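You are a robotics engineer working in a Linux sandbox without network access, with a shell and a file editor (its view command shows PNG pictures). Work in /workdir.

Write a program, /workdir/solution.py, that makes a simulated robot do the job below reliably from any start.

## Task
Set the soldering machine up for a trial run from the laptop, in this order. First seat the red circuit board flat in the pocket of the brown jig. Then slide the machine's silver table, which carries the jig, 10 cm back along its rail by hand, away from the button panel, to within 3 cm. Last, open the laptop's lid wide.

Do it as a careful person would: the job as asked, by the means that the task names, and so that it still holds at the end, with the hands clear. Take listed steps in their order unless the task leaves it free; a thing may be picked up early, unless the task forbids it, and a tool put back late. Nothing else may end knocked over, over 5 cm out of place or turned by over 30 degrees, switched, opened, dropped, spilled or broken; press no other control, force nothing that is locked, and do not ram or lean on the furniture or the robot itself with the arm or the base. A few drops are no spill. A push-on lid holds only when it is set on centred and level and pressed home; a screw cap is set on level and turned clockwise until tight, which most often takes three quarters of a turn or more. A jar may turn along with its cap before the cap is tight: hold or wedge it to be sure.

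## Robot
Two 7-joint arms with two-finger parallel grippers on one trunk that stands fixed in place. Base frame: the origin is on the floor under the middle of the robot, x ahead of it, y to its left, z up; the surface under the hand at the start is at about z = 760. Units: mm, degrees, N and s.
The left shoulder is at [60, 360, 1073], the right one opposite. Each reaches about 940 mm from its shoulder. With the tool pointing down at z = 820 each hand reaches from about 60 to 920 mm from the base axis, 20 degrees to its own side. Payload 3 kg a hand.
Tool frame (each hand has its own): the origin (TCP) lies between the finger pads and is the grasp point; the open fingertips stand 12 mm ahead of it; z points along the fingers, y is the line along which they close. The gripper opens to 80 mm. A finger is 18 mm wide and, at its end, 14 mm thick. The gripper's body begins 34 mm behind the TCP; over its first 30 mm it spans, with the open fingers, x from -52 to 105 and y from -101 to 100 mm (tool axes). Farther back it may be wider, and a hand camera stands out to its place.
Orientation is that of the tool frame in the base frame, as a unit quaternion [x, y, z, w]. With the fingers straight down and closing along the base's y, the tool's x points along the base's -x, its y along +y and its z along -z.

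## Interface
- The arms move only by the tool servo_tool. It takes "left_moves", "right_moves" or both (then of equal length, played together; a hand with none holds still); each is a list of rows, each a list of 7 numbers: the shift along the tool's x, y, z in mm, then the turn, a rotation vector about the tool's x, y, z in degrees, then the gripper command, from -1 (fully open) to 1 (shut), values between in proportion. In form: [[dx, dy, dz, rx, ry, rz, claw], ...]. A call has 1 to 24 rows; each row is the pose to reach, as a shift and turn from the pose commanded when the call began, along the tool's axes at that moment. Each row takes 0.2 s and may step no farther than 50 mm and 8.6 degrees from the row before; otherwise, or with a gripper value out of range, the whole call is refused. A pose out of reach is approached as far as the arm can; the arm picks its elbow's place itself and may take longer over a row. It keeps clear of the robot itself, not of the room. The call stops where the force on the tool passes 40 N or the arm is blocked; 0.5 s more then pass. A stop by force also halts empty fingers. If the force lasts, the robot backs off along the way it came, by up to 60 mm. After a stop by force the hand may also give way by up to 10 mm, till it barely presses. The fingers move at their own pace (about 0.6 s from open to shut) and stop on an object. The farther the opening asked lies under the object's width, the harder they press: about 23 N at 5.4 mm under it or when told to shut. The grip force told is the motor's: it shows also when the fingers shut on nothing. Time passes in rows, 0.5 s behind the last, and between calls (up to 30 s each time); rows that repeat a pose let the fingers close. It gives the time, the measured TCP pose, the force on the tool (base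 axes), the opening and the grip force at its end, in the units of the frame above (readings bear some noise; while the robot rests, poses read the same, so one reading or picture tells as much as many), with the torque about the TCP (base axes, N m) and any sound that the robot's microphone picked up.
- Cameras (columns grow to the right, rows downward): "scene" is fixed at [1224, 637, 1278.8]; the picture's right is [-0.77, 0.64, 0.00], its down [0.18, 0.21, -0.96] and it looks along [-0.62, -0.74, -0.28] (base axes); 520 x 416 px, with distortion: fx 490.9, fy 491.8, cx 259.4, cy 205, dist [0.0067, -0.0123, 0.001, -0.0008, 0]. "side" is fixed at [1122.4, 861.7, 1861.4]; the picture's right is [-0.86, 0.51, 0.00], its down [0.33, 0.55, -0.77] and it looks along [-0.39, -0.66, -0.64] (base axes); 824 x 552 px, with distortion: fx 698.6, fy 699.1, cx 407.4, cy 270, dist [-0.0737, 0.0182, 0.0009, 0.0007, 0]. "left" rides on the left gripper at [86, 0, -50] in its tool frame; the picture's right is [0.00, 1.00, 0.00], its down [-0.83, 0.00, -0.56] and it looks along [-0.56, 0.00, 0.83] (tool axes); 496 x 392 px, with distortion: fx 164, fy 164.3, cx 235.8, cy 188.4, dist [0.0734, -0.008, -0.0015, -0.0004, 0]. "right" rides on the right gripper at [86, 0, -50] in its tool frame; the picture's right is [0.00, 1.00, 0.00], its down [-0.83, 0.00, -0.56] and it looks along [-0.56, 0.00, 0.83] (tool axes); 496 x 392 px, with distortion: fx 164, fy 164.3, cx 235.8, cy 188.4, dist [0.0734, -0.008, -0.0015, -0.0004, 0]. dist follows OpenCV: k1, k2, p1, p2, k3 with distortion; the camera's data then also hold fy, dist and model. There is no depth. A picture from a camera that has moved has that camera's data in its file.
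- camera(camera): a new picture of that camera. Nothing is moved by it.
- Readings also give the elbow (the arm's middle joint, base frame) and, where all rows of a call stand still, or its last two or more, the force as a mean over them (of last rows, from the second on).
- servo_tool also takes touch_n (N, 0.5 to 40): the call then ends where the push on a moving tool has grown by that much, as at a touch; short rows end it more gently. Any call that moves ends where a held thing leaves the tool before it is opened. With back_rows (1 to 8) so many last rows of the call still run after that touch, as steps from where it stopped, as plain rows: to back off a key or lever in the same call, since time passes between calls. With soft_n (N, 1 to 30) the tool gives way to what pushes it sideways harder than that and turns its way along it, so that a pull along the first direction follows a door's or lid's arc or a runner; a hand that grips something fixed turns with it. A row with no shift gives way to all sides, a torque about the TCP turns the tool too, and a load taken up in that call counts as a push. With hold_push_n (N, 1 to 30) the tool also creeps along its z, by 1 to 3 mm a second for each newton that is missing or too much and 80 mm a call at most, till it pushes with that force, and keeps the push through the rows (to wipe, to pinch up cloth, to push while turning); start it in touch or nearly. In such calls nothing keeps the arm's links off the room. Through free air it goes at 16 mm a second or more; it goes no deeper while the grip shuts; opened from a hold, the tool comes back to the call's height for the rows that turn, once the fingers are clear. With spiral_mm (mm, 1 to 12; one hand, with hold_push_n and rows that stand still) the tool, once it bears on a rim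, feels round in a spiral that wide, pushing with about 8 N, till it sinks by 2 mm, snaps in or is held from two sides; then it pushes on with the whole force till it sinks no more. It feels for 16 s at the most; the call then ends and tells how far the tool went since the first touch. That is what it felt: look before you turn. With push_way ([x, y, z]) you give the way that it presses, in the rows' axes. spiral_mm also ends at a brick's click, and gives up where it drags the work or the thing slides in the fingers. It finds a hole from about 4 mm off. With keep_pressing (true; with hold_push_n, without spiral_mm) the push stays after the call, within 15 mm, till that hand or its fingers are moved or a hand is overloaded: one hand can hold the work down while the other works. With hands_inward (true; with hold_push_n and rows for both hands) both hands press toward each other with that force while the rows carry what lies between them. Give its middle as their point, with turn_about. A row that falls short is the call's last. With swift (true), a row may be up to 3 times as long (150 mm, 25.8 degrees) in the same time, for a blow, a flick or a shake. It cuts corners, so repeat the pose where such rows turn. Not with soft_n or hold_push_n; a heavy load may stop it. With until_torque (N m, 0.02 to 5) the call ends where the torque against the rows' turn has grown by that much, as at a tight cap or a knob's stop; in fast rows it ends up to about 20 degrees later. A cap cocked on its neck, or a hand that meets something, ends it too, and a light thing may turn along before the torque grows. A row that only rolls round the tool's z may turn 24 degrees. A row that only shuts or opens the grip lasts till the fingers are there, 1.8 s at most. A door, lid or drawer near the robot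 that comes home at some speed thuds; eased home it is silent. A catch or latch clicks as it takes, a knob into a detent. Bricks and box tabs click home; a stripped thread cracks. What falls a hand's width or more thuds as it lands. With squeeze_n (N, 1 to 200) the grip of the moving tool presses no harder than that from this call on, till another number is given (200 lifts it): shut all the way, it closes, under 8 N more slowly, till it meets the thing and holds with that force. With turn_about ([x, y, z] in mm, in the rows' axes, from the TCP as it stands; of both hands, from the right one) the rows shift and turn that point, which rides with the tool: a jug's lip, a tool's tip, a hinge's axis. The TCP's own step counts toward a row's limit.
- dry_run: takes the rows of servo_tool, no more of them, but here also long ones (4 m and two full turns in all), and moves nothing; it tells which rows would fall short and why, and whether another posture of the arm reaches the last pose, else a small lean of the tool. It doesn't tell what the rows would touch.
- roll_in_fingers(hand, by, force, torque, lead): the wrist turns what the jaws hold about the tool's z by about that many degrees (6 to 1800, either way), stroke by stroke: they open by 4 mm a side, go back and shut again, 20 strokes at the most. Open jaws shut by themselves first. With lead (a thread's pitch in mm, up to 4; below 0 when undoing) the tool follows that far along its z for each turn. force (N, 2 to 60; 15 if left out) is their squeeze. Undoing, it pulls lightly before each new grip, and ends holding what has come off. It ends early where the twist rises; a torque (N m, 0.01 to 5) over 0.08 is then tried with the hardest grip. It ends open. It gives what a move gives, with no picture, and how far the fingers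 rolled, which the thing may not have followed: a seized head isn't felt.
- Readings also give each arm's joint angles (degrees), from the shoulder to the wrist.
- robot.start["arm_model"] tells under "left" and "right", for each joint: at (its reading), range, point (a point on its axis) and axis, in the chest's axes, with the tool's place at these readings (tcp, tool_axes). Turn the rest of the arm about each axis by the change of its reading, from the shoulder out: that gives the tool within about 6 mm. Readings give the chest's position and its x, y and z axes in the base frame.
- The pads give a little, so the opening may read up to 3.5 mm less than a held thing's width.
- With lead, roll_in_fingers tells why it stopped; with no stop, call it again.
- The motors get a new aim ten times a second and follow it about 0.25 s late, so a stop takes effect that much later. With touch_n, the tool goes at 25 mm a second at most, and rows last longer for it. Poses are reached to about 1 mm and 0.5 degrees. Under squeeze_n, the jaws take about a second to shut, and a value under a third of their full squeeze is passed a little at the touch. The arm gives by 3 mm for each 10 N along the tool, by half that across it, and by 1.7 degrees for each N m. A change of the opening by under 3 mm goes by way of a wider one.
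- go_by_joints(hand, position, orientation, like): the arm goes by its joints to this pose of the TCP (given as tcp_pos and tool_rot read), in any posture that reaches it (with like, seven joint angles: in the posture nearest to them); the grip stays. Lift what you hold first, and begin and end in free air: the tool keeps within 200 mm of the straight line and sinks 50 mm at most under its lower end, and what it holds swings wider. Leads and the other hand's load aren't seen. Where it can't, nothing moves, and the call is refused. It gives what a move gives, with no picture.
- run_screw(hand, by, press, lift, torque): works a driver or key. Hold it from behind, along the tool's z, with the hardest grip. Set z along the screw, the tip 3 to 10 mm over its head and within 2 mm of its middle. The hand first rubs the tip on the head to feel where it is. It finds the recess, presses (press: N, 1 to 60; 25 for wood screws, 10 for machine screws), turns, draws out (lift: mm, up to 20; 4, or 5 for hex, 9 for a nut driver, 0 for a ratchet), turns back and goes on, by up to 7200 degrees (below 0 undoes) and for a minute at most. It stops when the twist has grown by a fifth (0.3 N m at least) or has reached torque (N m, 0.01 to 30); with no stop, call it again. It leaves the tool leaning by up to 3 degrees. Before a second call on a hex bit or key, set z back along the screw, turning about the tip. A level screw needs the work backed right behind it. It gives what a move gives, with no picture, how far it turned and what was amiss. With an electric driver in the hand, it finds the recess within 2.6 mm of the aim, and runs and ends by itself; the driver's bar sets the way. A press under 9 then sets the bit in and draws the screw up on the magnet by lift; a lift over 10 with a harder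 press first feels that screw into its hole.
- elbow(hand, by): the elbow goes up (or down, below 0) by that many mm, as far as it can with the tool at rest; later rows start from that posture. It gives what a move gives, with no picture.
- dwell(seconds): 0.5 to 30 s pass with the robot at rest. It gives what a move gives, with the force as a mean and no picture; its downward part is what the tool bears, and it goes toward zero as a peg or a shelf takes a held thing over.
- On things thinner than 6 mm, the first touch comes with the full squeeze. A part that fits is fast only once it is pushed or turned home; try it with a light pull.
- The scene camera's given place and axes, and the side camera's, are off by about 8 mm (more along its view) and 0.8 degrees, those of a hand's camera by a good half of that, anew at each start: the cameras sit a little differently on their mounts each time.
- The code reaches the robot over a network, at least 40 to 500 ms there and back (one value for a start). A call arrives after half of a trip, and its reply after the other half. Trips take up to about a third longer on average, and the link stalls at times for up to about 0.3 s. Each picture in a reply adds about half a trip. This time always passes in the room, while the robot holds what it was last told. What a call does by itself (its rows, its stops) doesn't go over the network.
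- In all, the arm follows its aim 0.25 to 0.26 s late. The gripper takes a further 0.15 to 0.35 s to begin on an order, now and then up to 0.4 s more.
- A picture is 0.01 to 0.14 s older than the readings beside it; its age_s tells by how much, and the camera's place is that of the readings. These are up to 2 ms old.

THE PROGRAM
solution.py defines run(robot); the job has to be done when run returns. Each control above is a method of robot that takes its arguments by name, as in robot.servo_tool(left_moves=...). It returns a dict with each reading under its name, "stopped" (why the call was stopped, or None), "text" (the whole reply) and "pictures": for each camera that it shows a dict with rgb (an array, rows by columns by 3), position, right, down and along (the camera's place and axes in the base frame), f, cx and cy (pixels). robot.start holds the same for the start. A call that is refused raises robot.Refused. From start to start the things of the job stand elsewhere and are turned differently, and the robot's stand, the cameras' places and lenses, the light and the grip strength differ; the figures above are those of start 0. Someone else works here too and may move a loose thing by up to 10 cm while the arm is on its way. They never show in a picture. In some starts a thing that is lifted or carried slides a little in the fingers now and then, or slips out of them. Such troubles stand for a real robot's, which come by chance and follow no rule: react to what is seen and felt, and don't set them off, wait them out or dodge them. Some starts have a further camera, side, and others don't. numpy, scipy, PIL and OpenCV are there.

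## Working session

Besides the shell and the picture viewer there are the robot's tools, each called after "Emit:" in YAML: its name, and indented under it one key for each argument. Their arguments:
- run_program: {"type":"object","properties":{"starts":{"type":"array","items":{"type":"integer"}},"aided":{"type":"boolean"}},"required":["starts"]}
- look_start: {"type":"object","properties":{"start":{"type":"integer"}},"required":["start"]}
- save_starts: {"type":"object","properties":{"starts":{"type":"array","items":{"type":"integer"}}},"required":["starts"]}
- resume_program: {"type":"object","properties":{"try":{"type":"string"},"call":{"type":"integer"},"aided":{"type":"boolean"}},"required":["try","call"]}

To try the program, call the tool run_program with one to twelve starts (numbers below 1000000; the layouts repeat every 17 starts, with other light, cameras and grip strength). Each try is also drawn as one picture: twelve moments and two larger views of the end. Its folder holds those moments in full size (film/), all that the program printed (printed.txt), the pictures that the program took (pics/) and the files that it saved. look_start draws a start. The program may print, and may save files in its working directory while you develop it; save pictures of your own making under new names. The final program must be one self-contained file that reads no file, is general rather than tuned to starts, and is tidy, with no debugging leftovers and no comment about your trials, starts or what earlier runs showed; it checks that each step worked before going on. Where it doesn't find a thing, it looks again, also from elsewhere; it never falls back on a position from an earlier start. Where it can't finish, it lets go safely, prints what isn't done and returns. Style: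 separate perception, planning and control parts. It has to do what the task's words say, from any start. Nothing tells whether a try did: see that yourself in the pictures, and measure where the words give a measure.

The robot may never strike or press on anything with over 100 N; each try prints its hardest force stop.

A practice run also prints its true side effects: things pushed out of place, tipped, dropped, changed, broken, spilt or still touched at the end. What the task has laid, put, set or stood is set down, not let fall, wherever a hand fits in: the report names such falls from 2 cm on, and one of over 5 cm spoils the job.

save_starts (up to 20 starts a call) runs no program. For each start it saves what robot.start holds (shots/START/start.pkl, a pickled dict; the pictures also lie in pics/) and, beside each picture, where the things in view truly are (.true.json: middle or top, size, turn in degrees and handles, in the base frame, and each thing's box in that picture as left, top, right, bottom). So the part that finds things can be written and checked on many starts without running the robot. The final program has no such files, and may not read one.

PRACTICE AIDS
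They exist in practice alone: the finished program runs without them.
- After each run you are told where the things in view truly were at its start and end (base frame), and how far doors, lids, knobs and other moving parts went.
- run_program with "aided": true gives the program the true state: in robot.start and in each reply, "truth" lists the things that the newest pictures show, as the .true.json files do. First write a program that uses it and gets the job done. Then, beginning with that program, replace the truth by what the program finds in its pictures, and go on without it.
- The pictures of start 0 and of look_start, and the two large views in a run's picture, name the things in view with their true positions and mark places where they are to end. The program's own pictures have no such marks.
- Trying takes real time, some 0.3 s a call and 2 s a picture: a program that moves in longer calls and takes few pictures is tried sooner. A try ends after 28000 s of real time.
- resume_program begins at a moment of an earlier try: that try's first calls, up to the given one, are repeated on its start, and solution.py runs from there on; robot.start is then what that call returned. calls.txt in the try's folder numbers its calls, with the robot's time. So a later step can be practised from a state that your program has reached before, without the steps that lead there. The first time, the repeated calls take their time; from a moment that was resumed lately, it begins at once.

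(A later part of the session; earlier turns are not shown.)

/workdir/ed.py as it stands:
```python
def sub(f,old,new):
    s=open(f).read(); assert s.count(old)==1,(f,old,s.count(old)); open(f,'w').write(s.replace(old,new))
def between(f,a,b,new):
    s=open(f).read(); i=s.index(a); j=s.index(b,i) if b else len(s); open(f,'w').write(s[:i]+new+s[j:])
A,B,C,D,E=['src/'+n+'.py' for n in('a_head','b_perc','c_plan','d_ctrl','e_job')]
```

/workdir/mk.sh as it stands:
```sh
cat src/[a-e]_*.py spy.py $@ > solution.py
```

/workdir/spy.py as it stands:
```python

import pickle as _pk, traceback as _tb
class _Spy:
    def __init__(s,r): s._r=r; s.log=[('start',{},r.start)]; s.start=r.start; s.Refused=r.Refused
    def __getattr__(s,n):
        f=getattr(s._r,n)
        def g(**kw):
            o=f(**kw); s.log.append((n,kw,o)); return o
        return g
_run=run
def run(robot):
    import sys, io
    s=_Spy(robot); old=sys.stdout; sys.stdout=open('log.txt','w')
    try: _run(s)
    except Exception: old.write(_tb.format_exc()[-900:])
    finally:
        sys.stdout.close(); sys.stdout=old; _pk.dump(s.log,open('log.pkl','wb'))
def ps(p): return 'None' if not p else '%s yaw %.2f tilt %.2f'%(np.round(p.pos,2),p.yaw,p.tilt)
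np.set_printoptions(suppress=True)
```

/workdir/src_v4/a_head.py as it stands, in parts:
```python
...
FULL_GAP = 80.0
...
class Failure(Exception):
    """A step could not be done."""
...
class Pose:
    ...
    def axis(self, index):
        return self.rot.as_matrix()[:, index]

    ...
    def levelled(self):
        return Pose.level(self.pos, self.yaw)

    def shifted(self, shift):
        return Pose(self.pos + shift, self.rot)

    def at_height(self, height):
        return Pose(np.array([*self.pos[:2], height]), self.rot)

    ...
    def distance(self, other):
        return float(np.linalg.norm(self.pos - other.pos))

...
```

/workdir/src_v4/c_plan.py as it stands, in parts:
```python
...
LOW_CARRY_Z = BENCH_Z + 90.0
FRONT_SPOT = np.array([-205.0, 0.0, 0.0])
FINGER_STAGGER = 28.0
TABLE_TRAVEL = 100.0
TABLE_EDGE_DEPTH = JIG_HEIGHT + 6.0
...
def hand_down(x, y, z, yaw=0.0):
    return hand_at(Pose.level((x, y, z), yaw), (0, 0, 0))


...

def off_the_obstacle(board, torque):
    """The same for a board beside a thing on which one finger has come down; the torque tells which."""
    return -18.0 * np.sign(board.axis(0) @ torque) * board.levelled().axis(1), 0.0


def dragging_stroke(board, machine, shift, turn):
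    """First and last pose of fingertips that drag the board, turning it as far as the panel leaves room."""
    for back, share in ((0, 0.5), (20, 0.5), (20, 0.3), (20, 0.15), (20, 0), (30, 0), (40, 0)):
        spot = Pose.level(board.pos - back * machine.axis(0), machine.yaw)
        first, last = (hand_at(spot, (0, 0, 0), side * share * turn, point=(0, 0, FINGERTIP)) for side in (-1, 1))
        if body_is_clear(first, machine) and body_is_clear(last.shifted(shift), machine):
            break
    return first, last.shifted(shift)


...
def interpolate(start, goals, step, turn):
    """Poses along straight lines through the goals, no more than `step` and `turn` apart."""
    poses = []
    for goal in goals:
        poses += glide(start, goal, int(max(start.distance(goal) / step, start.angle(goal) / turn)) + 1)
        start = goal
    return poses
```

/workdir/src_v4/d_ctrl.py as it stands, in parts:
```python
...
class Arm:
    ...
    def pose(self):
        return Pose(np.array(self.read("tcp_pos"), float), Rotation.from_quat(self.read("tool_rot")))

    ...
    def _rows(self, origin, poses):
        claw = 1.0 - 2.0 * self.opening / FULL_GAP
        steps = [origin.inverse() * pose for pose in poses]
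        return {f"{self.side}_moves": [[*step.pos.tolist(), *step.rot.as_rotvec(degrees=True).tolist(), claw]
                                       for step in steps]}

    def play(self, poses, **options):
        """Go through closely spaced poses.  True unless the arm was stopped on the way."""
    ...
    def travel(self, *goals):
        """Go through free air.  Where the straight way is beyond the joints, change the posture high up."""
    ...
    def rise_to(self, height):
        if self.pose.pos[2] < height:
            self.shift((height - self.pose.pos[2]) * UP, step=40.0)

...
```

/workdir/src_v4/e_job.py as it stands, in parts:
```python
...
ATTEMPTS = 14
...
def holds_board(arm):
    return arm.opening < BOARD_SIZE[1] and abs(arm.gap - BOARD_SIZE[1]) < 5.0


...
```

```bash
cd /workdir; python3 - <<'E'
from ed import *
between(C,'def off_the_obstacle','def dragging_stroke','''def off_the_obstacle(board, torque):
    """The same for a board at a thing: downhill if it leans on it, else away from the finger that met it."""
    slope = board.axis(1)[2]
    side = slope if abs(slope) > LEANING_SLOPE else board.axis(0) @ torque
    return -18.0 * np.sign(side) * board.levelled().axis(1), 0.0


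''')
sub(C,'FINGER_STAGGER = 28.0\n','LEANING_SLOPE = 0.08\nFINGER_STAGGER = 28.0\n')
E
cat > stress9.py <<'E'

# ---- dev only: let the board go at a random row of the route's last part, for two places of the rise
import random as _rnd
_carry=carry; _drops=[]; ATTEMPTS=24; _N=6; _M={}
_fj=find_jig
def find_jig(arm):
    _M['m']=_fj(arm); _M['R']=_rnd.Random(int(arm.eye.gains[0]*1e7)); print('DBG STATE',_tb_(arm)); return _M['m']
def _tb_(arm):
    arm.rise_to(1060); arm.travel(hand_down(520,_M['m'].pos[1]-20,1120))
    T=arm.robot.camera(camera=arm.side).get('truth',[])
    b=[('board',t['centre'],t['yaw'],t['tilt']) for t in T if t['name']=='circuit board' and t['size'][2]==12][:1]
    return b+[(t['name'][:4],t['centre'],t['yaw'],t['tilt']) for t in T if t['name'] in('pen','blue board tray','board jig')]
def carry(arm,*goals,step=40.0):
    if len(goals)>1 and goals[-1].pos[0]>700 and len(_drops)<_N and holds_board(arm) and arm.side=='left':
        R=_M['R']; off=R.choice((0,-70))
        front=goals[-1].shifted(np.array([-205.,off,0])); goals=[arm.pose.at_height(max(LOW_CARRY_Z,arm.pose.pos[2])),front.at_height(LOW_CARRY_Z),front,goals[-1]]
        if arm.pose.pos[0]>660: goals=[arm.pose.at_height(front.pos[2]),front]+goals[1:]
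        poses=interpolate(arm.pose,goals,step,8.0)+[goals[-1]]
        first=min(range(len(poses)),key=lambda i:poses[i].distance(front.at_height(LOW_CARRY_Z)))
        ok=[i for i,p in enumerate(poses) if i>=max(first,1) and p.pos[0]<700]
        k=R.choice(ok); _drops.append(k); poses=poses[:k+3]
        if len(poses)>24: arm.play(poses[:-20]); k-=len(poses)-20; poses=poses[-20:]
        rows=arm._rows(arm.pose,poses)
        for r in rows['left_moves'][max(k-1,0):]: r[6]=-1.0
        arm.readings.update(arm.robot.servo_tool(**rows)); arm.opening=FULL_GAP
        arm.readings.update(arm.robot.dwell(seconds=1.0)); here=arm.pose
        print('DBG DROP',off,poses[k].pos.round().tolist(),_tb_(arm))
        arm.travel(here.at_height(max(here.pos[2],1020)))
        raise BoardLost
    _carry(arm,*goals,step=step)
def slide_table(arm,machine,jig): print('DBG STATE',_tb_(arm)); raise Failure('stress end')
E
sh mk.sh stress9.py
```

```text
(no output)
```

Emit:
run_program:
  starts: [100,101,102,103,104,105,106,107,108,109,110,111]
  aided: true

```text
start 100: the program ran to its end; ended at 393 s after 322 calls; force stops 0; side effects: board was dropped, not set down; picture: runs/043_start100/film.png
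truly, at the start (base frame, mm): circuit board middle [240.0, 25.0, 766.0], turned 89.0 degrees; jig pocket top [780.0, 270.0, 960.0], turned -90.0 degrees; sliding table middle [853.0, 250.0, 929.0], slid to -0.0 (shut 0.0, open 380.0); laptop lid middle [802.0, -265.0, 791.0], turned to -0.0 degrees (shut 0.0, open 135.0); board jig middle [780.0, 270.0, 956.0], turned -90.0 degrees; blue in button middle [694.0, 237.0, 844.0], slid to -0.0 (shut 0.0, open 3.0); green cycle button middle [694.0, 212.0, 844.0], slid to -0.0 (shut 0.0, open 3.0); white out button middle [694.0, 237.0, 812.0], slid to -0.0 (shut 0.0, open 3.0); yellow reset button middle [694.0, 211.0, 812.0], slid to -0.0 (shut 0.0, open 3.0); circuit board middle [435.0, 242.0, 769.0], turned -91.0 degrees; pen middle [550.0, 370.0, 765.0], turned -8.0 degrees; soldering station switch middle [689.0, 613.0, 964.0], turned to -12.0 degrees (shut -12.0, open 12.0)
truly, at the end (base frame, mm): circuit board middle [780.0, 268.0, 966.0], turned 91.0 degrees; jig pocket top [780.0, 268.0, 960.0], turned -90.0 degrees; sliding table middle [853.0, 250.0, 929.0], slid to 0.0 (shut 0.0, open 380.0); laptop lid middle [802.0, -265.0, 791.0], turned to -0.0 degrees (shut 0.0, open 135.0); board jig middle [780.0, 268.0, 956.0], turned -90.0 degrees; blue in button middle [694.0, 237.0, 844.0], slid to -0.0 (shut 0.0, open 3.0); green cycle button middle [694.0, 212.0, 844.0], slid to -0.0 (shut 0.0, open 3.0); white out button middle [694.0, 237.0, 812.0], slid to -0.0 (shut 0.0, open 3.0); yellow reset button middle [694.0, 211.0, 812.0], slid to -0.0 (shut 0.0, open 3.0); circuit board middle [435.0, 242.0, 769.0], turned -91.0 degrees; pen middle [550.0, 370.0, 765.0], turned -8.0 degrees; tester lid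 middle [361.0, -460.0, 843.0], turned to -0.0 degrees (shut 0.0, open 105.0); blue board tray middle [435.0, 150.0, 766.0], turned -90.0 degrees
truly, parts that move: sliding table slides from 0 (shut) to 380 (open) mm: -0 at the start, -0 to -0 on the way, 0 at the end; laptop lid turns from 0 (shut) to 135 (open) degrees: -0 at the start, -0 to -0 on the way, -0 at the end; blue in button slides from 0 (shut) to 3 (open) mm: -0 at the start, -0 to -0 on the way, -0 at the end; green cycle button slides from 0 (shut) to 3 (open) mm: -0 at the start, -0 to -0 on the way, -0 at the end; white out button slides from 0 (shut) to 3 (open) mm: -0 at the start, -0 to -0 on the way, -0 at the end; yellow reset button slides from 0 (shut) to 3 (open) mm: -0 at the start, -0 to -0 on the way, -0 at the end; soldering station switch turns from -12 (shut) to 12 (open) degrees: -12 at the start, -12 to -12 on the way, -12 at the end; tester lid turns from 0 (shut) to 105 (open) degrees: -0 at the start, -0 to -0 on the way, -0 at the end

start 101: the program ran to its end; ended at 436 s after 278 calls; force stops 0; side effects: board was dropped, not set down; picture: runs/043_start101/film.png
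truly, at the start (base frame, mm): circuit board middle [293.0, -72.0, 766.0], turned -137.0 degrees; jig pocket top [780.0, 220.0, 960.0], turned -90.0 degrees; sliding table middle [853.0, 200.0, 929.0], slid to -0.0 (shut 0.0, open 380.0); laptop lid middle [802.0, -315.0, 791.0], turned to -0.0 degrees (shut 0.0, open 135.0); board jig middle [780.0, 220.0, 956.0], turned -90.0 degrees; green cycle button middle [694.0, 162.0, 844.0], slid to -0.0 (shut 0.0, open 3.0); blue in button middle [694.0, 187.0, 844.0], slid to -0.0 (shut 0.0, open 3.0); circuit board middle [535.0, 143.0, 769.0], turned -91.0 degrees; yellow reset button middle [694.0, 161.0, 812.0], slid to -0.0 (shut 0.0, open 3.0); white out button middle [694.0, 187.0, 812.0], slid to -0.0 (shut 0.0, open 3.0); rubber stamp middle [515.0, -350.0, 794.0], turned -85.0 degrees; blue board tray middle [535.0, 51.0, 766.0], turned -90.0 degrees; red emergency stop middle [681.0, -52.0, 822.0], slid to 0.0 (shut 0.0, open 6.0); job card middle [530.0, -210.0, 761.0], turned -93.0 degrees; pen middle [550.0, 320.0, 765.0], turned -8.0 degrees
truly, at the end (base frame, mm): circuit board middle [781.0, 219.0, 966.0], turned -90.0 degrees; jig pocket top [780.0, 220.0, 960.0], turned -90.0 degrees; sliding table middle [853.0, 200.0, 929.0], slid to 0.0 (shut 0.0, open 380.0); laptop lid middle [802.0, -315.0, 791.0], turned to -0.0 degrees (shut 0.0, open 135.0); board jig middle [780.0, 220.0, 956.0], turned -90.0 degrees; blue in button middle [694.0, 187.0, 844.0], slid to -0.0 (shut 0.0, open 3.0); green cycle button middle [694.0, 162.0, 844.0], slid to -0.0 (shut 0.0, open 3.0); white out button middle [694.0, 187.0, 812.0], slid to -0.0 (shut 0.0, open 3.0); yellow reset button middle [694.0, 161.0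, 812.0], slid to -0.0 (shut 0.0, open 3.0); circuit board middle [532.0, 141.0, 769.0], turned -88.0 degrees; pen middle [550.0, 320.0, 765.0], turned -8.0 degrees; tester lid middle [361.0, -510.0, 843.0], turned to -0.0 degrees (shut 0.0, open 105.0); blue board tray middle [528.0, 51.0, 766.0], turned -88.0 degrees
truly, parts that move: sliding table slides from 0 (shut) to 380 (open) mm: -0 at the start, -0 to -0 on the way, 0 at the end; laptop lid turns from 0 (shut) to 135 (open) degrees: -0 at the start, -0 to -0 on the way, -0 at the end; green cycle button slides from 0 (shut) to 3 (open) mm: -0 at the start, -0 to -0 on the way, -0 at the end; blue in button slides from 0 (shut) to 3 (open) mm: -0 at the start, -0 to -0 on the way, -0 at the end; yellow reset button slides from 0 (shut) to 3 (open) mm: -0 at the start, -0 to -0 on the way, -0 at the end; white out button slides from 0 (shut) to 3 (open) mm: -0 at the start, -0 to -0 on the way, -0 at the end; red emergency stop slides from 0 (shut) to 6 (open) mm: 0 at the start, 0 to 0 on the way, 0 at the end; tester lid turns from 0 (shut) to 105 (open) degrees: -0 at the start, -0 to -0 on the way, -0 at the end

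start 102: the program ran to its end; ended at 369 s after 258 calls; force stops 0; side effects: board was dropped, not set down; picture: runs/043_start102/film.png
truly, at the start (base frame, mm): circuit board middle [265.0, 26.0, 766.0], turned 71.0 degrees; jig pocket top [780.0, 270.0, 960.0], turned -90.0 degrees; sliding table middle [854.0, 250.0, 929.0], slid to -0.0 (shut 0.0, open 380.0); laptop lid middle [802.0, -265.0, 791.0], turned to -0.0 degrees (shut 0.0, open 135.0); board jig middle [780.0, 270.0, 956.0], turned -90.0 degrees; green cycle button middle [695.0, 212.0, 844.0], slid to -0.0 (shut 0.0, open 3.0); blue in button middle [695.0, 237.0, 844.0], slid to -0.0 (shut 0.0, open 3.0); rubber stamp middle [515.0, -300.0, 794.0], turned -85.0 degrees; job card middle [530.0, -160.0, 761.0], turned -93.0 degrees; red emergency stop middle [681.0, -2.0, 822.0], slid to 0.0 (shut 0.0, open 6.0); yellow reset button middle [695.0, 211.0, 812.0], slid to -0.0 (shut 0.0, open 3.0); white out button middle [695.0, 237.0, 812.0], slid to -0.0 (shut 0.0, open 3.0); circuit board middle [535.0, 214.0, 769.0], turned -91.0 degrees; table power switch middle [695.0, 27.0, 816.0], turned to 12.0 degrees (shut -12.0, open 12.0)
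truly, at the end (base frame, mm): circuit board middle [818.0, 263.0, 915.0], turned -80.0 degrees; jig pocket top [1149.0, 270.0, 960.0], turned -90.0 degrees; sliding table middle [1223.0, 250.0, 929.0], slid to 369.1 (shut 0.0, open 380.0); laptop lid middle [802.0, -265.0, 791.0], turned to -0.0 degrees (shut 0.0, open 135.0); green cycle button middle [695.0, 212.0, 844.0], slid to -0.0 (shut 0.0, open 3.0); blue in button middle [695.0, 237.0, 844.0], slid to -0.0 (shut 0.0, open 3.0); yellow reset button middle [695.0, 211.0, 812.0], slid to -0.0 (shut 0.0, open 3.0); white out button middle [695.0, 237.0, 812.0], slid to -0.0 (shut 0.0, open 3.0); soldering iron middle [874.0, 479.0, 905.0], turned -90.0 degrees; table power switch middle [695.0, 27.0, 816.0], turned to 12.0 degrees (shut -12.0, open 12.0); red emergency stop middle [681.0, -2.0, 822.0], slid to 0.0 (shut 0.0, open 6.0); splash guard middle [1093.0, 414.0, 1013.0], turned to -0.0 degrees (shut 0.0, open 105.0); dross tray middle [1084.0, 428.0, 962.0], turned -90.0 degrees; board jig middle [1149.0, 270.0, 956.0], turned -90.0 degrees; tester lid middle [360.0, -460.0, 843.0], turned to -0.0 degrees (shut 0.0, open 105.0); circuit board middle [526.0, 212.0, 769.0], turned -90.0 degrees
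truly, parts that move: sliding table slides from 0 (shut) to 380 (open) mm: -0 at the start, -0 to 369.1 on the way, 369.1 at the end; laptop lid turns from 0 (shut) to 135 (open) degrees: -0 at the start, -0 to -0 on the way, -0 at the end; green cycle button slides from 0 (shut) to 3 (open) mm: -0 at the start, -0 to -0 on the way, -0 at the end; blue in button slides from 0 (shut) to 3 (open) mm: -0 at the start, -0 to -0 on the way, -0 at the end; red emergency stop slides from 0 (shut) to 6 (open) mm: 0 at the start, 0 to 0 on the way, 0 at the end; yellow reset button slides from 0 (shut) to 3 (open) mm: -0 at the start, -0 to -0 on the way, -0 at the end; white out button slides from 0 (shut) to 3 (open) mm: -0 at the start, -0 to -0 on the way, -0 at the end; table power switch turns from -12 (shut) to 12 (open) degrees: 12 at the start, 12 to 12 on the way, 12 at the end

start 103: the program ran to its end; ended at 532 s after 341 calls; force stops 0; side effects: board was dropped, not set down; picture: runs/043_start103/film.png
truly, at the start (base frame, mm): circuit board middle [371.0, 11.0, 766.0], turned -168.0 degrees; jig pocket top [780.0, 170.0, 960.0], turned -90.0 degrees; sliding table middle [853.0, 150.0, 929.0], slid to -0.0 (shut 0.0, open 380.0); laptop lid middle [802.0, -365.0, 791.0], turned to -0.0 degrees (shut 0.0, open 135.0); board jig middle [780.0, 170.0, 956.0], turned -90.0 degrees; blue in button middle [695.0, 137.0, 844.0], slid to -0.0 (shut 0.0, open 3.0); green cycle button middle [695.0, 112.0, 844.0], slid to -0.0 (shut 0.0, open 3.0); circuit board middle [484.0, 142.0, 769.0], turned -91.0 degrees; table power switch middle [695.0, -73.0, 816.0], turned to 12.0 degrees (shut -12.0, open 12.0); red emergency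 stop middle [681.0, -102.0, 822.0], slid to 0.0 (shut 0.0, open 6.0); pen middle [550.0, 270.0, 765.0], turned -8.0 degrees; blue board tray middle [484.0, 50.0, 766.0], turned -90.0 degrees; soldering station switch middle [689.0, 513.0, 964.0], turned to -12.0 degrees (shut -12.0, open 12.0)
truly, at the end (base frame, mm): circuit board middle [781.0, 169.0, 966.0], turned -90.0 degrees; jig pocket top [780.0, 169.0, 960.0], turned -90.0 degrees; sliding table middle [853.0, 150.0, 929.0], slid to 0.0 (shut 0.0, open 380.0); laptop lid middle [802.0, -365.0, 791.0], turned to -0.0 degrees (shut 0.0, open 135.0); board jig middle [780.0, 169.0, 956.0], turned -90.0 degrees; blue in button middle [695.0, 137.0, 844.0], slid to -0.0 (shut 0.0, open 3.0); green cycle button middle [695.0, 112.0, 844.0], slid to -0.0 (shut 0.0, open 3.0); white out button middle [695.0, 137.0, 812.0], slid to -0.0 (shut 0.0, open 3.0); yellow reset button middle [695.0, 111.0, 812.0], slid to -0.0 (shut 0.0, open 3.0); circuit board middle [483.0, 142.0, 769.0], turned -91.0 degrees; blue board tray middle [484.0, 50.0, 766.0], turned -90.0 degrees; pen middle [550.0, 270.0, 765.0], turned -8.0 degrees; tester lid middle [360.0, -560.0, 843.0], turned to -0.0 degrees (shut 0.0, open 105.0)
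truly, parts that move: sliding table slides from 0 (shut) to 380 (open) mm: -0 at the start, -0 to -0 on the way, 0 at the end; laptop lid turns from 0 (shut) to 135 (open) degrees: -0 at the start, -0 to -0 on the way, -0 at the end; blue in button slides from 0 (shut) to 3 (open) mm: -0 at the start, -0 to -0 on the way, -0 at the end; green cycle button slides from 0 (shut) to 3 (open) mm: -0 at the start, -0 to -0 on the way, -0 at the end; table power switch turns from -12 (shut) to 12 (open) degrees: 12 at the start, 12 to 12 on the way, 12 at the end; red emergency stop slides from 0 (shut) to 6 (open) mm: 0 at the start, 0 to 0 on the way, 0 at the end; soldering station switch turns from -12 (shut) to 12 (open) degrees: -12 at the start, -12 to -12 on the way, -12 at the end; tester lid turns from 0 (shut) to 105 (open) degrees: -0 at the start, -0 to -0 on the way, -0 at the end

start 104: the program ran to its end; ended at 363 s after 242 calls; force stops 0; side effects: board was dropped, not set down; picture: runs/043_start104/film.png
truly, at the start (base frame, mm): circuit board middle [294.0, 24.0, 766.0], turned 165.0 degrees; jig pocket top [780.0, 170.0, 960.0], turned -90.0 degrees; sliding table middle [853.0, 150.0, 929.0], slid to -0.0 (shut 0.0, open 380.0); laptop lid middle [802.0, -365.0, 791.0], turned to -0.0 degrees (shut 0.0, open 135.0); board jig middle [780.0, 170.0, 956.0], turned -90.0 degrees; blue in button middle [694.0, 137.0, 844.0], slid to -0.0 (shut 0.0, open 3.0); green cycle button middle [694.0, 112.0, 844.0], slid to -0.0 (shut 0.0, open 3.0); white out button middle [694.0, 137.0, 812.0], slid to -0.0 (shut 0.0, open 3.0); yellow reset button middle [694.0, 111.0, 812.0], slid to -0.0 (shut 0.0, open 3.0)
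truly, at the end (base frame, mm): circuit board middle [780.0, 171.0, 966.0], turned -91.0 degrees; jig pocket top [780.0, 171.0, 960.0], turned -91.0 degrees; sliding table middle [853.0, 150.0, 929.0], slid to 0.0 (shut 0.0, open 380.0); laptop lid middle [802.0, -365.0, 791.0], turned to -0.0 degrees (shut 0.0, open 135.0); board jig middle [780.0, 171.0, 956.0], turned -91.0 degrees; blue in button middle [694.0, 137.0, 844.0], slid to -0.0 (shut 0.0, open 3.0); green cycle button middle [694.0, 112.0, 844.0], slid to -0.0 (shut 0.0, open 3.0); white out button middle [694.0, 137.0, 812.0], slid to -0.0 (shut 0.0, open 3.0); yellow reset button middle [694.0, 111.0, 812.0], slid to -0.0 (shut 0.0, open 3.0); circuit board middle [543.0, 91.0, 769.0], turned -90.0 degrees; pen middle [550.0, 270.0, 765.0], turned -8.0 degrees; tester lid middle [361.0, -560.0, 843.0], turned to -0.0 degrees (shut 0.0, open 105.0); blue board tray middle [534.0, 1.0, 766.0], turned -90.0 degrees; soldering station switch middle [689.0, 513.0, 964.0], turned to -12.0 degrees (shut -12.0, open 12.0)
truly, parts that move: sliding table slides from 0 (shut) to 380 (open) mm: -0 at the start, -0 to -0 on the way, 0 at the end; laptop lid turns from 0 (shut) to 135 (open) degrees: -0 at the start, -0 to -0 on the way, -0 at the end; blue in button slides from 0 (shut) to 3 (open) mm: -0 at the start, -0 to -0 on the way, -0 at the end; green cycle button slides from 0 (shut) to 3 (open) mm: -0 at the start, -0 to -0 on the way, -0 at the end; white out button slides from 0 (shut) to 3 (open) mm: -0 at the start, -0 to -0 on the way, -0 at the end; yellow reset button slides from 0 (shut) to 3 (open) mm: -0 at the start, -0 to -0 on the way, -0 at the end; tester lid turns from 0 (shut) to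 105 (open) degrees: -0 at the start, -0 to -0 on the way, -0 at the end; soldering station switch turns from -12 (shut) to 12 (open) degrees: -12 at the start, -12 to -12 on the way, -12 at the end

start 105: the program ran to its end; ended at 478 s after 320 calls; force stops 0; side effects: board was dropped, not set down; picture: runs/043_start105/film.png
truly, at the start (base frame, mm): circuit board middle [385.0, 29.0, 766.0], turned -140.0 degrees; jig pocket top [780.0, 320.0, 960.0], turned -90.0 degrees; sliding table middle [854.0, 300.0, 929.0], slid to -0.0 (shut 0.0, open 380.0); laptop lid middle [802.0, -215.0, 791.0], turned to -0.0 degrees (shut 0.0, open 135.0); board jig middle [780.0, 320.0, 956.0], turned -90.0 degrees; green cycle button middle [695.0, 262.0, 844.0], slid to -0.0 (shut 0.0, open 3.0); blue in button middle [695.0, 287.0, 844.0], slid to -0.0 (shut 0.0, open 3.0); yellow reset button middle [695.0, 261.0, 812.0], slid to -0.0 (shut 0.0, open 3.0); white out button middle [695.0, 287.0, 812.0], slid to -0.0 (shut 0.0, open 3.0); blue board tray middle [535.0, 249.0, 766.0], turned -90.0 degrees; circuit board middle [535.0, 341.0, 769.0], turned -91.0 degrees; table power switch middle [695.0, 77.0, 816.0], turned to 12.0 degrees (shut -12.0, open 12.0); red emergency stop middle [681.0, 48.0, 822.0], slid to 0.0 (shut 0.0, open 6.0); rubber stamp middle [515.0, -250.0, 794.0], turned -85.0 degrees; pen middle [550.0, 420.0, 765.0], turned -8.0 degrees
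truly, at the end (base frame, mm): circuit board middle [780.0, 319.0, 966.0], turned -90.0 degrees; jig pocket top [780.0, 320.0, 960.0], turned -90.0 degrees; sliding table middle [854.0, 300.0, 929.0], slid to -0.0 (shut 0.0, open 380.0); laptop lid middle [802.0, -215.0, 791.0], turned to -0.0 degrees (shut 0.0, open 135.0); board jig middle [780.0, 320.0, 956.0], turned -90.0 degrees; blue in button middle [695.0, 287.0, 844.0], slid to -0.0 (shut 0.0, open 3.0); green cycle button middle [695.0, 262.0, 844.0], slid to -0.0 (shut 0.0, open 3.0); white out button middle [695.0, 287.0, 812.0], slid to -0.0 (shut 0.0, open 3.0); yellow reset button middle [695.0, 261.0, 812.0], slid to -0.0 (shut 0.0, open 3.0); circuit board middle [536.0, 338.0, 769.0], turned -88.0 degrees; blue board tray middle [537.0, 245.0, 766.0], turned -90.0 degrees; pen middle [550.0, 420.0, 765.0], turned -8.0 degrees; tester lid middle [360.0, -410.0, 843.0], turned to -0.0 degrees (shut 0.0, open 105.0); soldering station switch middle [689.0, 663.0, 964.0], turned to -12.0 degrees (shut -12.0, open 12.0)
truly, parts that move: sliding table slides from 0 (shut) to 380 (open) mm: -0 at the start, -0 to -0 on the way, -0 at the end; laptop lid turns from 0 (shut) to 135 (open) degrees: -0 at the start, -0 to -0 on the way, -0 at the end; green cycle button slides from 0 (shut) to 3 (open) mm: -0 at the start, -0 to -0 on the way, -0 at the end; blue in button slides from 0 (shut) to 3 (open) mm: -0 at the start, -0 to -0 on the way, -0 at the end; yellow reset button slides from 0 (shut) to 3 (open) mm: -0 at the start, -0 to -0 on the way, -0 at the end; white out button slides from 0 (shut) to 3 (open) mm: -0 at the start, -0 to -0 on the way, -0 at the end; table power switch turns from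 -12 (shut) to 12 (open) degrees: 12 at the start, 12 to 12 on the way, 12 at the end; red emergency stop slides from 0 (shut) to 6 (open) mm: 0 at the start, 0 to 0 on the way, 0 at the end

start 106: the program ran to its end; ended at 368 s after 285 calls; force stops 0; side effects: board was dropped, not set down; picture: runs/043_start106/film.png
truly, at the start (base frame, mm): circuit board middle [420.0, -52.0, 766.0], turned 176.0 degrees; jig pocket top [780.0, 320.0, 960.0], turned -90.0 degrees; sliding table middle [854.0, 300.0, 929.0], slid to -0.0 (shut 0.0, open 380.0); laptop lid middle [802.0, -215.0, 791.0], turned to -0.0 degrees (shut 0.0, open 135.0); rubber stamp middle [515.0, -250.0, 794.0], turned -85.0 degrees; board jig middle [780.0, 320.0, 956.0], turned -90.0 degrees; tester lid middle [360.0, -410.0, 843.0], turned to -0.0 degrees (shut 0.0, open 105.0); ink pad middle [535.0, -355.0, 766.0], turned -88.0 degrees; job card middle [530.0, -110.0, 761.0], turned -93.0 degrees; green cycle button middle [695.0, 262.0, 844.0], slid to -0.0 (shut 0.0, open 3.0)
truly, at the end (base frame, mm): circuit board middle [780.0, 320.0, 966.0], turned -90.0 degrees; jig pocket top [780.0, 320.0, 960.0], turned -90.0 degrees; sliding table middle [854.0, 300.0, 929.0], slid to 0.0 (shut 0.0, open 380.0); laptop lid middle [802.0, -215.0, 791.0], turned to -0.0 degrees (shut 0.0, open 135.0); board jig middle [780.0, 320.0, 956.0], turned -90.0 degrees; blue in button middle [695.0, 287.0, 844.0], slid to -0.0 (shut 0.0, open 3.0); green cycle button middle [695.0, 262.0, 844.0], slid to -0.0 (shut 0.0, open 3.0); white out button middle [695.0, 287.0, 812.0], slid to -0.0 (shut 0.0, open 3.0); yellow reset button middle [695.0, 261.0, 812.0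], slid to -0.0 (shut 0.0, open 3.0); circuit board middle [535.0, 226.0, 769.0], turned -92.0 degrees; pen middle [550.0, 420.0, 765.0], turned -8.0 degrees; tester lid middle [360.0, -410.0, 843.0], turned to -0.0 degrees (shut 0.0, open 105.0); blue board tray middle [535.0, 135.0, 766.0], turned -90.0 degrees; circuit board middle [540.0, 504.0, 769.0], turned -90.0 degrees; soldering station switch middle [689.0, 663.0, 964.0], turned to -12.0 degrees (shut -12.0, open 12.0)
truly, parts that move: sliding table slides from 0 (shut) to 380 (open) mm: -0 at the start, -0 to -0 on the way, 0 at the end; laptop lid turns from 0 (shut) to 135 (open) degrees: -0 at the start, -0 to -0 on the way, -0 at the end; tester lid turns from 0 (shut) to 105 (open) degrees: -0 at the start, -0 to -0 on the way, -0 at the end; green cycle button slides from 0 (shut) to 3 (open) mm: -0 at the start, -0 to -0 on the way, -0 at the end; test button slides from 0 (shut) to 3 (open) mm: -0 at the start, -0 to -0 on the way, -0 at the end; blue in button slides from 0 (shut) to 3 (open) mm: -0 at the start, -0 to -0 on the way, -0 at the end; yellow reset button slides from 0 (shut) to 3 (open) mm: -0 at the start, -0 to -0 on the way, -0 at the end; white out button slides from 0 (shut) to 3 (open) mm: -0 at the start, -0 to -0 on the way, -0 at the end

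start 107: the program ran to its end; ended at 450 s after 301 calls; force stops 0; side effects: board was dropped, not set down; picture: runs/043_start107/film.png
truly, at the start (base frame, mm): circuit board middle [291.0, -223.0, 766.0], turned -162.0 degrees; jig pocket top [780.0, 170.0, 960.0], turned -90.0 degrees; sliding table middle [853.0, 150.0, 929.0], slid to -0.0 (shut 0.0, open 380.0); laptop lid middle [802.0, -365.0, 791.0], turned to -0.0 degrees (shut 0.0, open 135.0); board jig middle [780.0, 170.0, 956.0], turned -90.0 degrees; rubber stamp middle [515.0, -400.0, 794.0], turned -85.0 degrees; blue in button middle [695.0, 137.0, 844.0], slid to -0.0 (shut 0.0, open 3.0); green cycle button middle [695.0, 112.0, 844.0], slid to -0.0 (shut 0.0, open 3.0); tester lid middle [360.0, -560.0, 843.0], turned to -0.0 degrees (shut 0.0, open 105.0); job card middle [530.0, -260.0, 761.0], turned -93.0 degrees
truly, at the end (base frame, mm): circuit board middle [780.0, 170.0, 966.0], turned -90.0 degrees; jig pocket top [780.0, 170.0, 960.0], turned -90.0 degrees; sliding table middle [853.0, 150.0, 929.0], slid to 0.0 (shut 0.0, open 380.0); laptop lid middle [802.0, -365.0, 791.0], turned to -0.0 degrees (shut 0.0, open 135.0); board jig middle [780.0, 170.0, 956.0], turned -90.0 degrees; blue in button middle [695.0, 137.0, 844.0], slid to -0.0 (shut 0.0, open 3.0); green cycle button middle [695.0, 112.0, 844.0], slid to -0.0 (shut 0.0, open 3.0); white out button middle [695.0, 137.0, 812.0], slid to -0.0 (shut 0.0, open 3.0); yellow reset button middle [695.0, 111.0, 812.0], slid to -0.0 (shut 0.0, open 3.0); circuit board middle [536.0, 76.0, 769.0], turned -91.0 degrees; pen middle [550.0, 270.0, 765.0], turned -8.0 degrees; tester lid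 middle [360.0, -560.0, 843.0], turned to -0.0 degrees (shut 0.0, open 105.0); blue board tray middle [535.0, -16.0, 766.0], turned -90.0 degrees
truly, parts that move: sliding table slides from 0 (shut) to 380 (open) mm: -0 at the start, -0 to -0 on the way, 0 at the end; laptop lid turns from 0 (shut) to 135 (open) degrees: -0 at the start, -0 to -0 on the way, -0 at the end; blue in button slides from 0 (shut) to 3 (open) mm: -0 at the start, -0 to -0 on the way, -0 at the end; green cycle button slides from 0 (shut) to 3 (open) mm: -0 at the start, -0 to -0 on the way, -0 at the end; tester lid turns from 0 (shut) to 105 (open) degrees: -0 at the start, -0 to -0 on the way, -0 at the end; soldering station switch turns from -12 (shut) to 12 (open) degrees: -12 at the start, -12 to -12 on the way, -12 at the end; white out button slides from 0 (shut) to 3 (open) mm: -0 at the start, -0 to -0 on the way, -0 at the end; yellow reset button slides from 0 (shut) to 3 (open) mm: -0 at the start, -0 to -0 on the way, -0 at the end

start 108: the program ran to its end; ended at 238 s after 143 calls; force stops 1, the hardest at 43 N; side effects: board was dropped, not set down; picture: runs/043_start108/film.png
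truly, at the start (base frame, mm): circuit board middle [446.0, -65.0, 766.0], turned -102.0 degrees; jig pocket top [780.0, 220.0, 960.0], turned -90.0 degrees; sliding table middle [854.0, 200.0, 929.0], slid to -0.0 (shut 0.0, open 380.0); laptop lid middle [802.0, -315.0, 791.0], turned to -0.0 degrees (shut 0.0, open 135.0); board jig middle [780.0, 220.0, 956.0], turned -90.0 degrees
truly, at the end (base frame, mm): circuit board middle [675.0, 203.0, 798.0], turned -99.0 degrees; jig pocket top [783.0, 218.0, 960.0], turned -90.0 degrees; sliding table middle [854.0, 200.0, 929.0], slid to 0.1 (shut 0.0, open 380.0); laptop lid middle [802.0, -315.0, 791.0], turned to -0.0 degrees (shut 0.0, open 135.0); board jig middle [783.0, 218.0, 956.0], turned -90.0 degrees; blue in button middle [695.0, 187.0, 844.0], slid to -0.0 (shut 0.0, open 3.0); green cycle button middle [695.0, 162.0, 844.0], slid to -0.0 (shut 0.0, open 3.0); yellow reset button middle [695.0, 161.0, 812.0], slid to -0.0 (shut 0.0, open 3.0); circuit board middle [535.0, 243.0, 769.0], turned -91.0 degrees; table power switch middle [695.0, -23.0, 816.0], turned to 12.0 degrees (shut -12.0, open 12.0); blue board tray middle [535.0, 151.0, 766.0], turned -90.0 degrees; soldering iron middle [874.0, 429.0, 905.0], turned -90.0 degrees; pen middle [550.0, 320.0, 765.0], turned -8.0 degrees; red emergency stop middle [681.0, -52.0, 822.0], slid to 0.0 (shut 0.0, open 6.0); soldering station switch middle [689.0, 563.0, 964.0], turned to -12.0 degrees (shut -12.0, open 12.0); usb lead middle [730.0, -126.0, 768.0]
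truly, parts that move: sliding table slides from 0 (shut) to 380 (open) mm: -0 at the start, -0 to 0.1 on the way, 0.1 at the end; laptop lid turns from 0 (shut) to 135 (open) degrees: -0 at the start, -0 to -0 on the way, -0 at the end; tester lid turns from 0 (shut) to 105 (open) degrees: -0 at the start, -0 to -0 on the way, -0 at the end; test button slides from 0 (shut) to 3 (open) mm: -0 at the start, -0 to -0 on the way, -0 at the end; soldering station switch turns from -12 (shut) to 12 (open) degrees: -12 at the start, -12 to -12 on the way, -12 at the end; blue in button slides from 0 (shut) to 3 (open) mm: -0 at the start, -0 to -0 on the way, -0 at the end; green cycle button slides from 0 (shut) to 3 (open) mm: -0 at the start, -0 to -0 on the way, -0 at the end; table power switch turns from -12 (shut) to 12 (open) degrees: 12 at the start, 12 to 12 on the way, 12 at the end

start 109: the program ran to its end; ended at 614 s after 370 calls; force stops 0; side effects: board was dropped, not set down; picture: runs/043_start109/film.png
truly, at the start (base frame, mm): circuit board middle [273.0, 86.0, 766.0], turned -102.0 degrees; jig pocket top [780.0, 170.0, 960.0], turned -90.0 degrees; sliding table middle [853.0, 150.0, 929.0], slid to -0.0 (shut 0.0, open 380.0); laptop lid middle [802.0, -365.0, 791.0], turned to -0.0 degrees (shut 0.0, open 135.0); board jig middle [780.0, 170.0, 956.0], turned -90.0 degrees; blue in button middle [694.0, 137.0, 844.0], slid to -0.0 (shut 0.0, open 3.0); green cycle button middle [694.0, 112.0, 844.0], slid to -0.0 (shut 0.0, open 3.0); yellow reset button middle [694.0, 111.0, 812.0], slid to -0.0 (shut 0.0, open 3.0); circuit board middle [424.0, 142.0, 769.0], turned -91.0 degrees; pen middle [550.0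, 270.0, 765.0], turned -8.0 degrees; table power switch middle [695.0, -73.0, 816.0], turned to 12.0 degrees (shut -12.0, open 12.0); red emergency stop middle [681.0, -102.0, 822.0], slid to 0.0 (shut 0.0, open 6.0); blue board tray middle [424.0, 50.0, 766.0], turned -90.0 degrees
truly, at the end (base frame, mm): circuit board middle [780.0, 170.0, 966.0], turned -90.0 degrees; jig pocket top [780.0, 170.0, 960.0], turned -90.0 degrees; sliding table middle [853.0, 150.0, 929.0], slid to 0.0 (shut 0.0, open 380.0); laptop lid middle [802.0, -365.0, 791.0], turned to -0.0 degrees (shut 0.0, open 135.0); board jig middle [780.0, 170.0, 956.0], turned -90.0 degrees; blue in button middle [694.0, 137.0, 844.0], slid to -0.0 (shut 0.0, open 3.0); green cycle button middle [694.0, 112.0, 844.0], slid to -0.0 (shut 0.0, open 3.0); white out button middle [694.0, 137.0, 812.0], slid to -0.0 (shut 0.0, open 3.0); yellow reset button middle [694.0, 111.0, 812.0], slid to -0.0 (shut 0.0, open 3.0); circuit board middle [424.0, 142.0, 769.0], turned -91.0 degrees; pen middle [550.0, 270.0, 765.0], turned -8.0 degrees; blue board tray middle [424.0, 50.0, 766.0], turned -90.0 degrees; tester lid middle [361.0, -560.0, 843.0], turned to -0.0 degrees (shut 0.0, open 105.0)
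truly, parts that move: sliding table slides from 0 (shut) to 380 (open) mm: -0 at the start, -0 to -0 on the way, 0 at the end; laptop lid turns from 0 (shut) to 135 (open) degrees: -0 at the start, -0 to -0 on the way, -0 at the end; blue in button slides from 0 (shut) to 3 (open) mm: -0 at the start, -0 to -0 on the way, -0 at the end; green cycle button slides from 0 (shut) to 3 (open) mm: -0 at the start, -0 to -0 on the way, -0 at the end; yellow reset button slides from 0 (shut) to 3 (open) mm: -0 at the start, -0 to -0 on the way, -0 at the end; table power switch turns from -12 (shut) to 12 (open) degrees: 12 at the start, 12 to 12 on the way, 12 at the end; red emergency stop slides from 0 (shut) to 6 (open) mm: 0 at the start, 0 to 0 on the way, 0 at the end; tester lid turns from 0 (shut) to 105 (open) degrees: -0 at the start, -0 to -0 on the way, -0 at the end

start 110: the program ran to its end; ended at 267 s after 200 calls; force stops 0; side effects: board was dropped, not set down; picture: runs/043_start110/film.png
truly, at the start (base frame, mm): circuit board middle [263.0, 71.0, 766.0], turned 147.0 degrees; jig pocket top [780.0, 220.0, 960.0], turned -90.0 degrees; sliding table middle [854.0, 200.0, 929.0], slid to -0.0 (shut 0.0, open 380.0); laptop lid middle [802.0, -315.0, 791.0], turned to -0.0 degrees (shut 0.0, open 135.0); board jig middle [780.0, 220.0, 956.0], turned -90.0 degrees; red emergency stop middle [681.0, -52.0, 822.0], slid to 0.0 (shut 0.0, open 6.0); rubber stamp middle [515.0, -350.0, 794.0], turned -85.0 degrees; green cycle button middle [695.0, 162.0, 844.0], slid to -0.0 (shut 0.0, open 3.0); blue in button middle [695.0, 187.0, 844.0], slid to -0.0 (shut 0.0, open 3.0)
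truly, at the end (base frame, mm): circuit board middle [780.0, 220.0, 966.0], turned -90.0 degrees; jig pocket top [780.0, 219.0, 960.0], turned -90.0 degrees; sliding table middle [854.0, 200.0, 929.0], slid to 0.0 (shut 0.0, open 380.0); laptop lid middle [802.0, -315.0, 791.0], turned to -0.0 degrees (shut 0.0, open 135.0); board jig middle [780.0, 219.0, 956.0], turned -90.0 degrees; blue in button middle [695.0, 187.0, 844.0], slid to -0.0 (shut 0.0, open 3.0); green cycle button middle [695.0, 162.0, 844.0], slid to -0.0 (shut 0.0, open 3.0); white out button middle [695.0, 187.0, 812.0], slid to -0.0 (shut 0.0, open 3.0); yellow reset button middle [695.0, 161.0, 812.0], slid to -0.0 (shut 0.0, open 3.0); circuit board middle [479.0, 192.0, 769.0], turned -91.0 degrees; blue board tray middle [479.0, 100.0, 766.0], turned -90.0 degrees; pen middle [550.0, 320.0, 765.0], turned -8.0 degrees; tester lid middle [360.0, -510.0, 843.0], turned to -0.0 degrees (shut 0.0, open 105.0); soldering station switch middle [689.0, 563.0, 964.0], turned to -12.0 degrees (shut -12.0, open 12.0)
truly, parts that move: sliding table slides from 0 (shut) to 380 (open) mm: -0 at the start, -0 to -0 on the way, 0 at the end; laptop lid turns from 0 (shut) to 135 (open) degrees: -0 at the start, -0 to -0 on the way, -0 at the end; red emergency stop slides from 0 (shut) to 6 (open) mm: 0 at the start, 0 to 0 on the way, 0 at the end; green cycle button slides from 0 (shut) to 3 (open) mm: -0 at the start, -0 to -0 on the way, -0 at the end; blue in button slides from 0 (shut) to 3 (open) mm: -0 at the start, -0 to -0 on the way, -0 at the end; tester lid turns from 0 (shut) to 105 (open) degrees: -0 at the start, -0 to -0 on the way, -0 at the end; white out button slides from 0 (shut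) to 3 (open) mm: -0 at the start, -0 to -0 on the way, -0 at the end; yellow reset button slides from 0 (shut) to 3 (open) mm: -0 at the start, -0 to -0 on the way, -0 at the end

start 111: the program ran to its end; ended at 375 s after 246 calls; force stops 0; side effects: board was dropped, not set down; picture: runs/043_start111/film.png
truly, at the start (base frame, mm): circuit board middle [299.0, 75.0, 766.0], turned -73.0 degrees; jig pocket top [780.0, 320.0, 960.0], turned -90.0 degrees; sliding table middle [854.0, 300.0, 929.0], slid to -0.0 (shut 0.0, open 380.0); laptop lid middle [802.0, -215.0, 791.0], turned to -0.0 degrees (shut 0.0, open 135.0); board jig middle [780.0, 320.0, 956.0], turned -90.0 degrees; green cycle button middle [695.0, 262.0, 844.0], slid to -0.0 (shut 0.0, open 3.0); blue in button middle [695.0, 287.0, 844.0], slid to -0.0 (shut 0.0, open 3.0)
truly, at the end (base frame, mm): circuit board middle [780.0, 320.0, 966.0], turned -90.0 degrees; jig pocket top [780.0, 320.0, 960.0], turned -90.0 degrees; sliding table middle [854.0, 300.0, 929.0], slid to 0.0 (shut 0.0, open 380.0); laptop lid middle [802.0, -215.0, 791.0], turned to -0.0 degrees (shut 0.0, open 135.0); board jig middle [780.0, 320.0, 956.0], turned -90.0 degrees; blue in button middle [695.0, 287.0, 844.0], slid to -0.0 (shut 0.0, open 3.0); green cycle button middle [695.0, 262.0, 844.0], slid to -0.0 (shut 0.0, open 3.0); white out button middle [695.0, 287.0, 812.0], slid to -0.0 (shut 0.0, open 3.0); yellow reset button middle [695.0, 261.0, 812.0], slid to -0.0 (shut 0.0, open 3.0); circuit board middle [429.0, 292.0, 769.0], turned -91.0 degrees; pen middle [550.0, 420.0, 765.0], turned -8.0 degrees; blue board tray middle [429.0, 200.0, 766.0], turned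 -90.0 degrees; tester lid middle [360.0, -410.0, 843.0], turned to -0.0 degrees (shut 0.0, open 105.0)
truly, parts that move: sliding table slides from 0 (shut) to 380 (open) mm: -0 at the start, -0 to -0 on the way, 0 at the end; laptop lid turns from 0 (shut) to 135 (open) degrees: -0 at the start, -0 to -0 on the way, -0 at the end; green cycle button slides from 0 (shut) to 3 (open) mm: -0 at the start, -0 to -0 on the way, -0 at the end; blue in button slides from 0 (shut) to 3 (open) mm: -0 at the start, -0 to -0 on the way, -0 at the end; tester lid turns from 0 (shut) to 105 (open) degrees: -0 at the start, -0 to -0 on the way, -0 at the end; test button slides from 0 (shut) to 3 (open) mm: -0 at the start, -0 to -0 on the way, -0 at the end; red emergency stop slides from 0 (shut) to 6 (open) mm: 0 at the start, 0 to 0 on the way, 0 at the end; table power switch turns from -12 (shut) to 12 (open) degrees: 12 at the start, 12 to 12 on the way, 12 at the end
```

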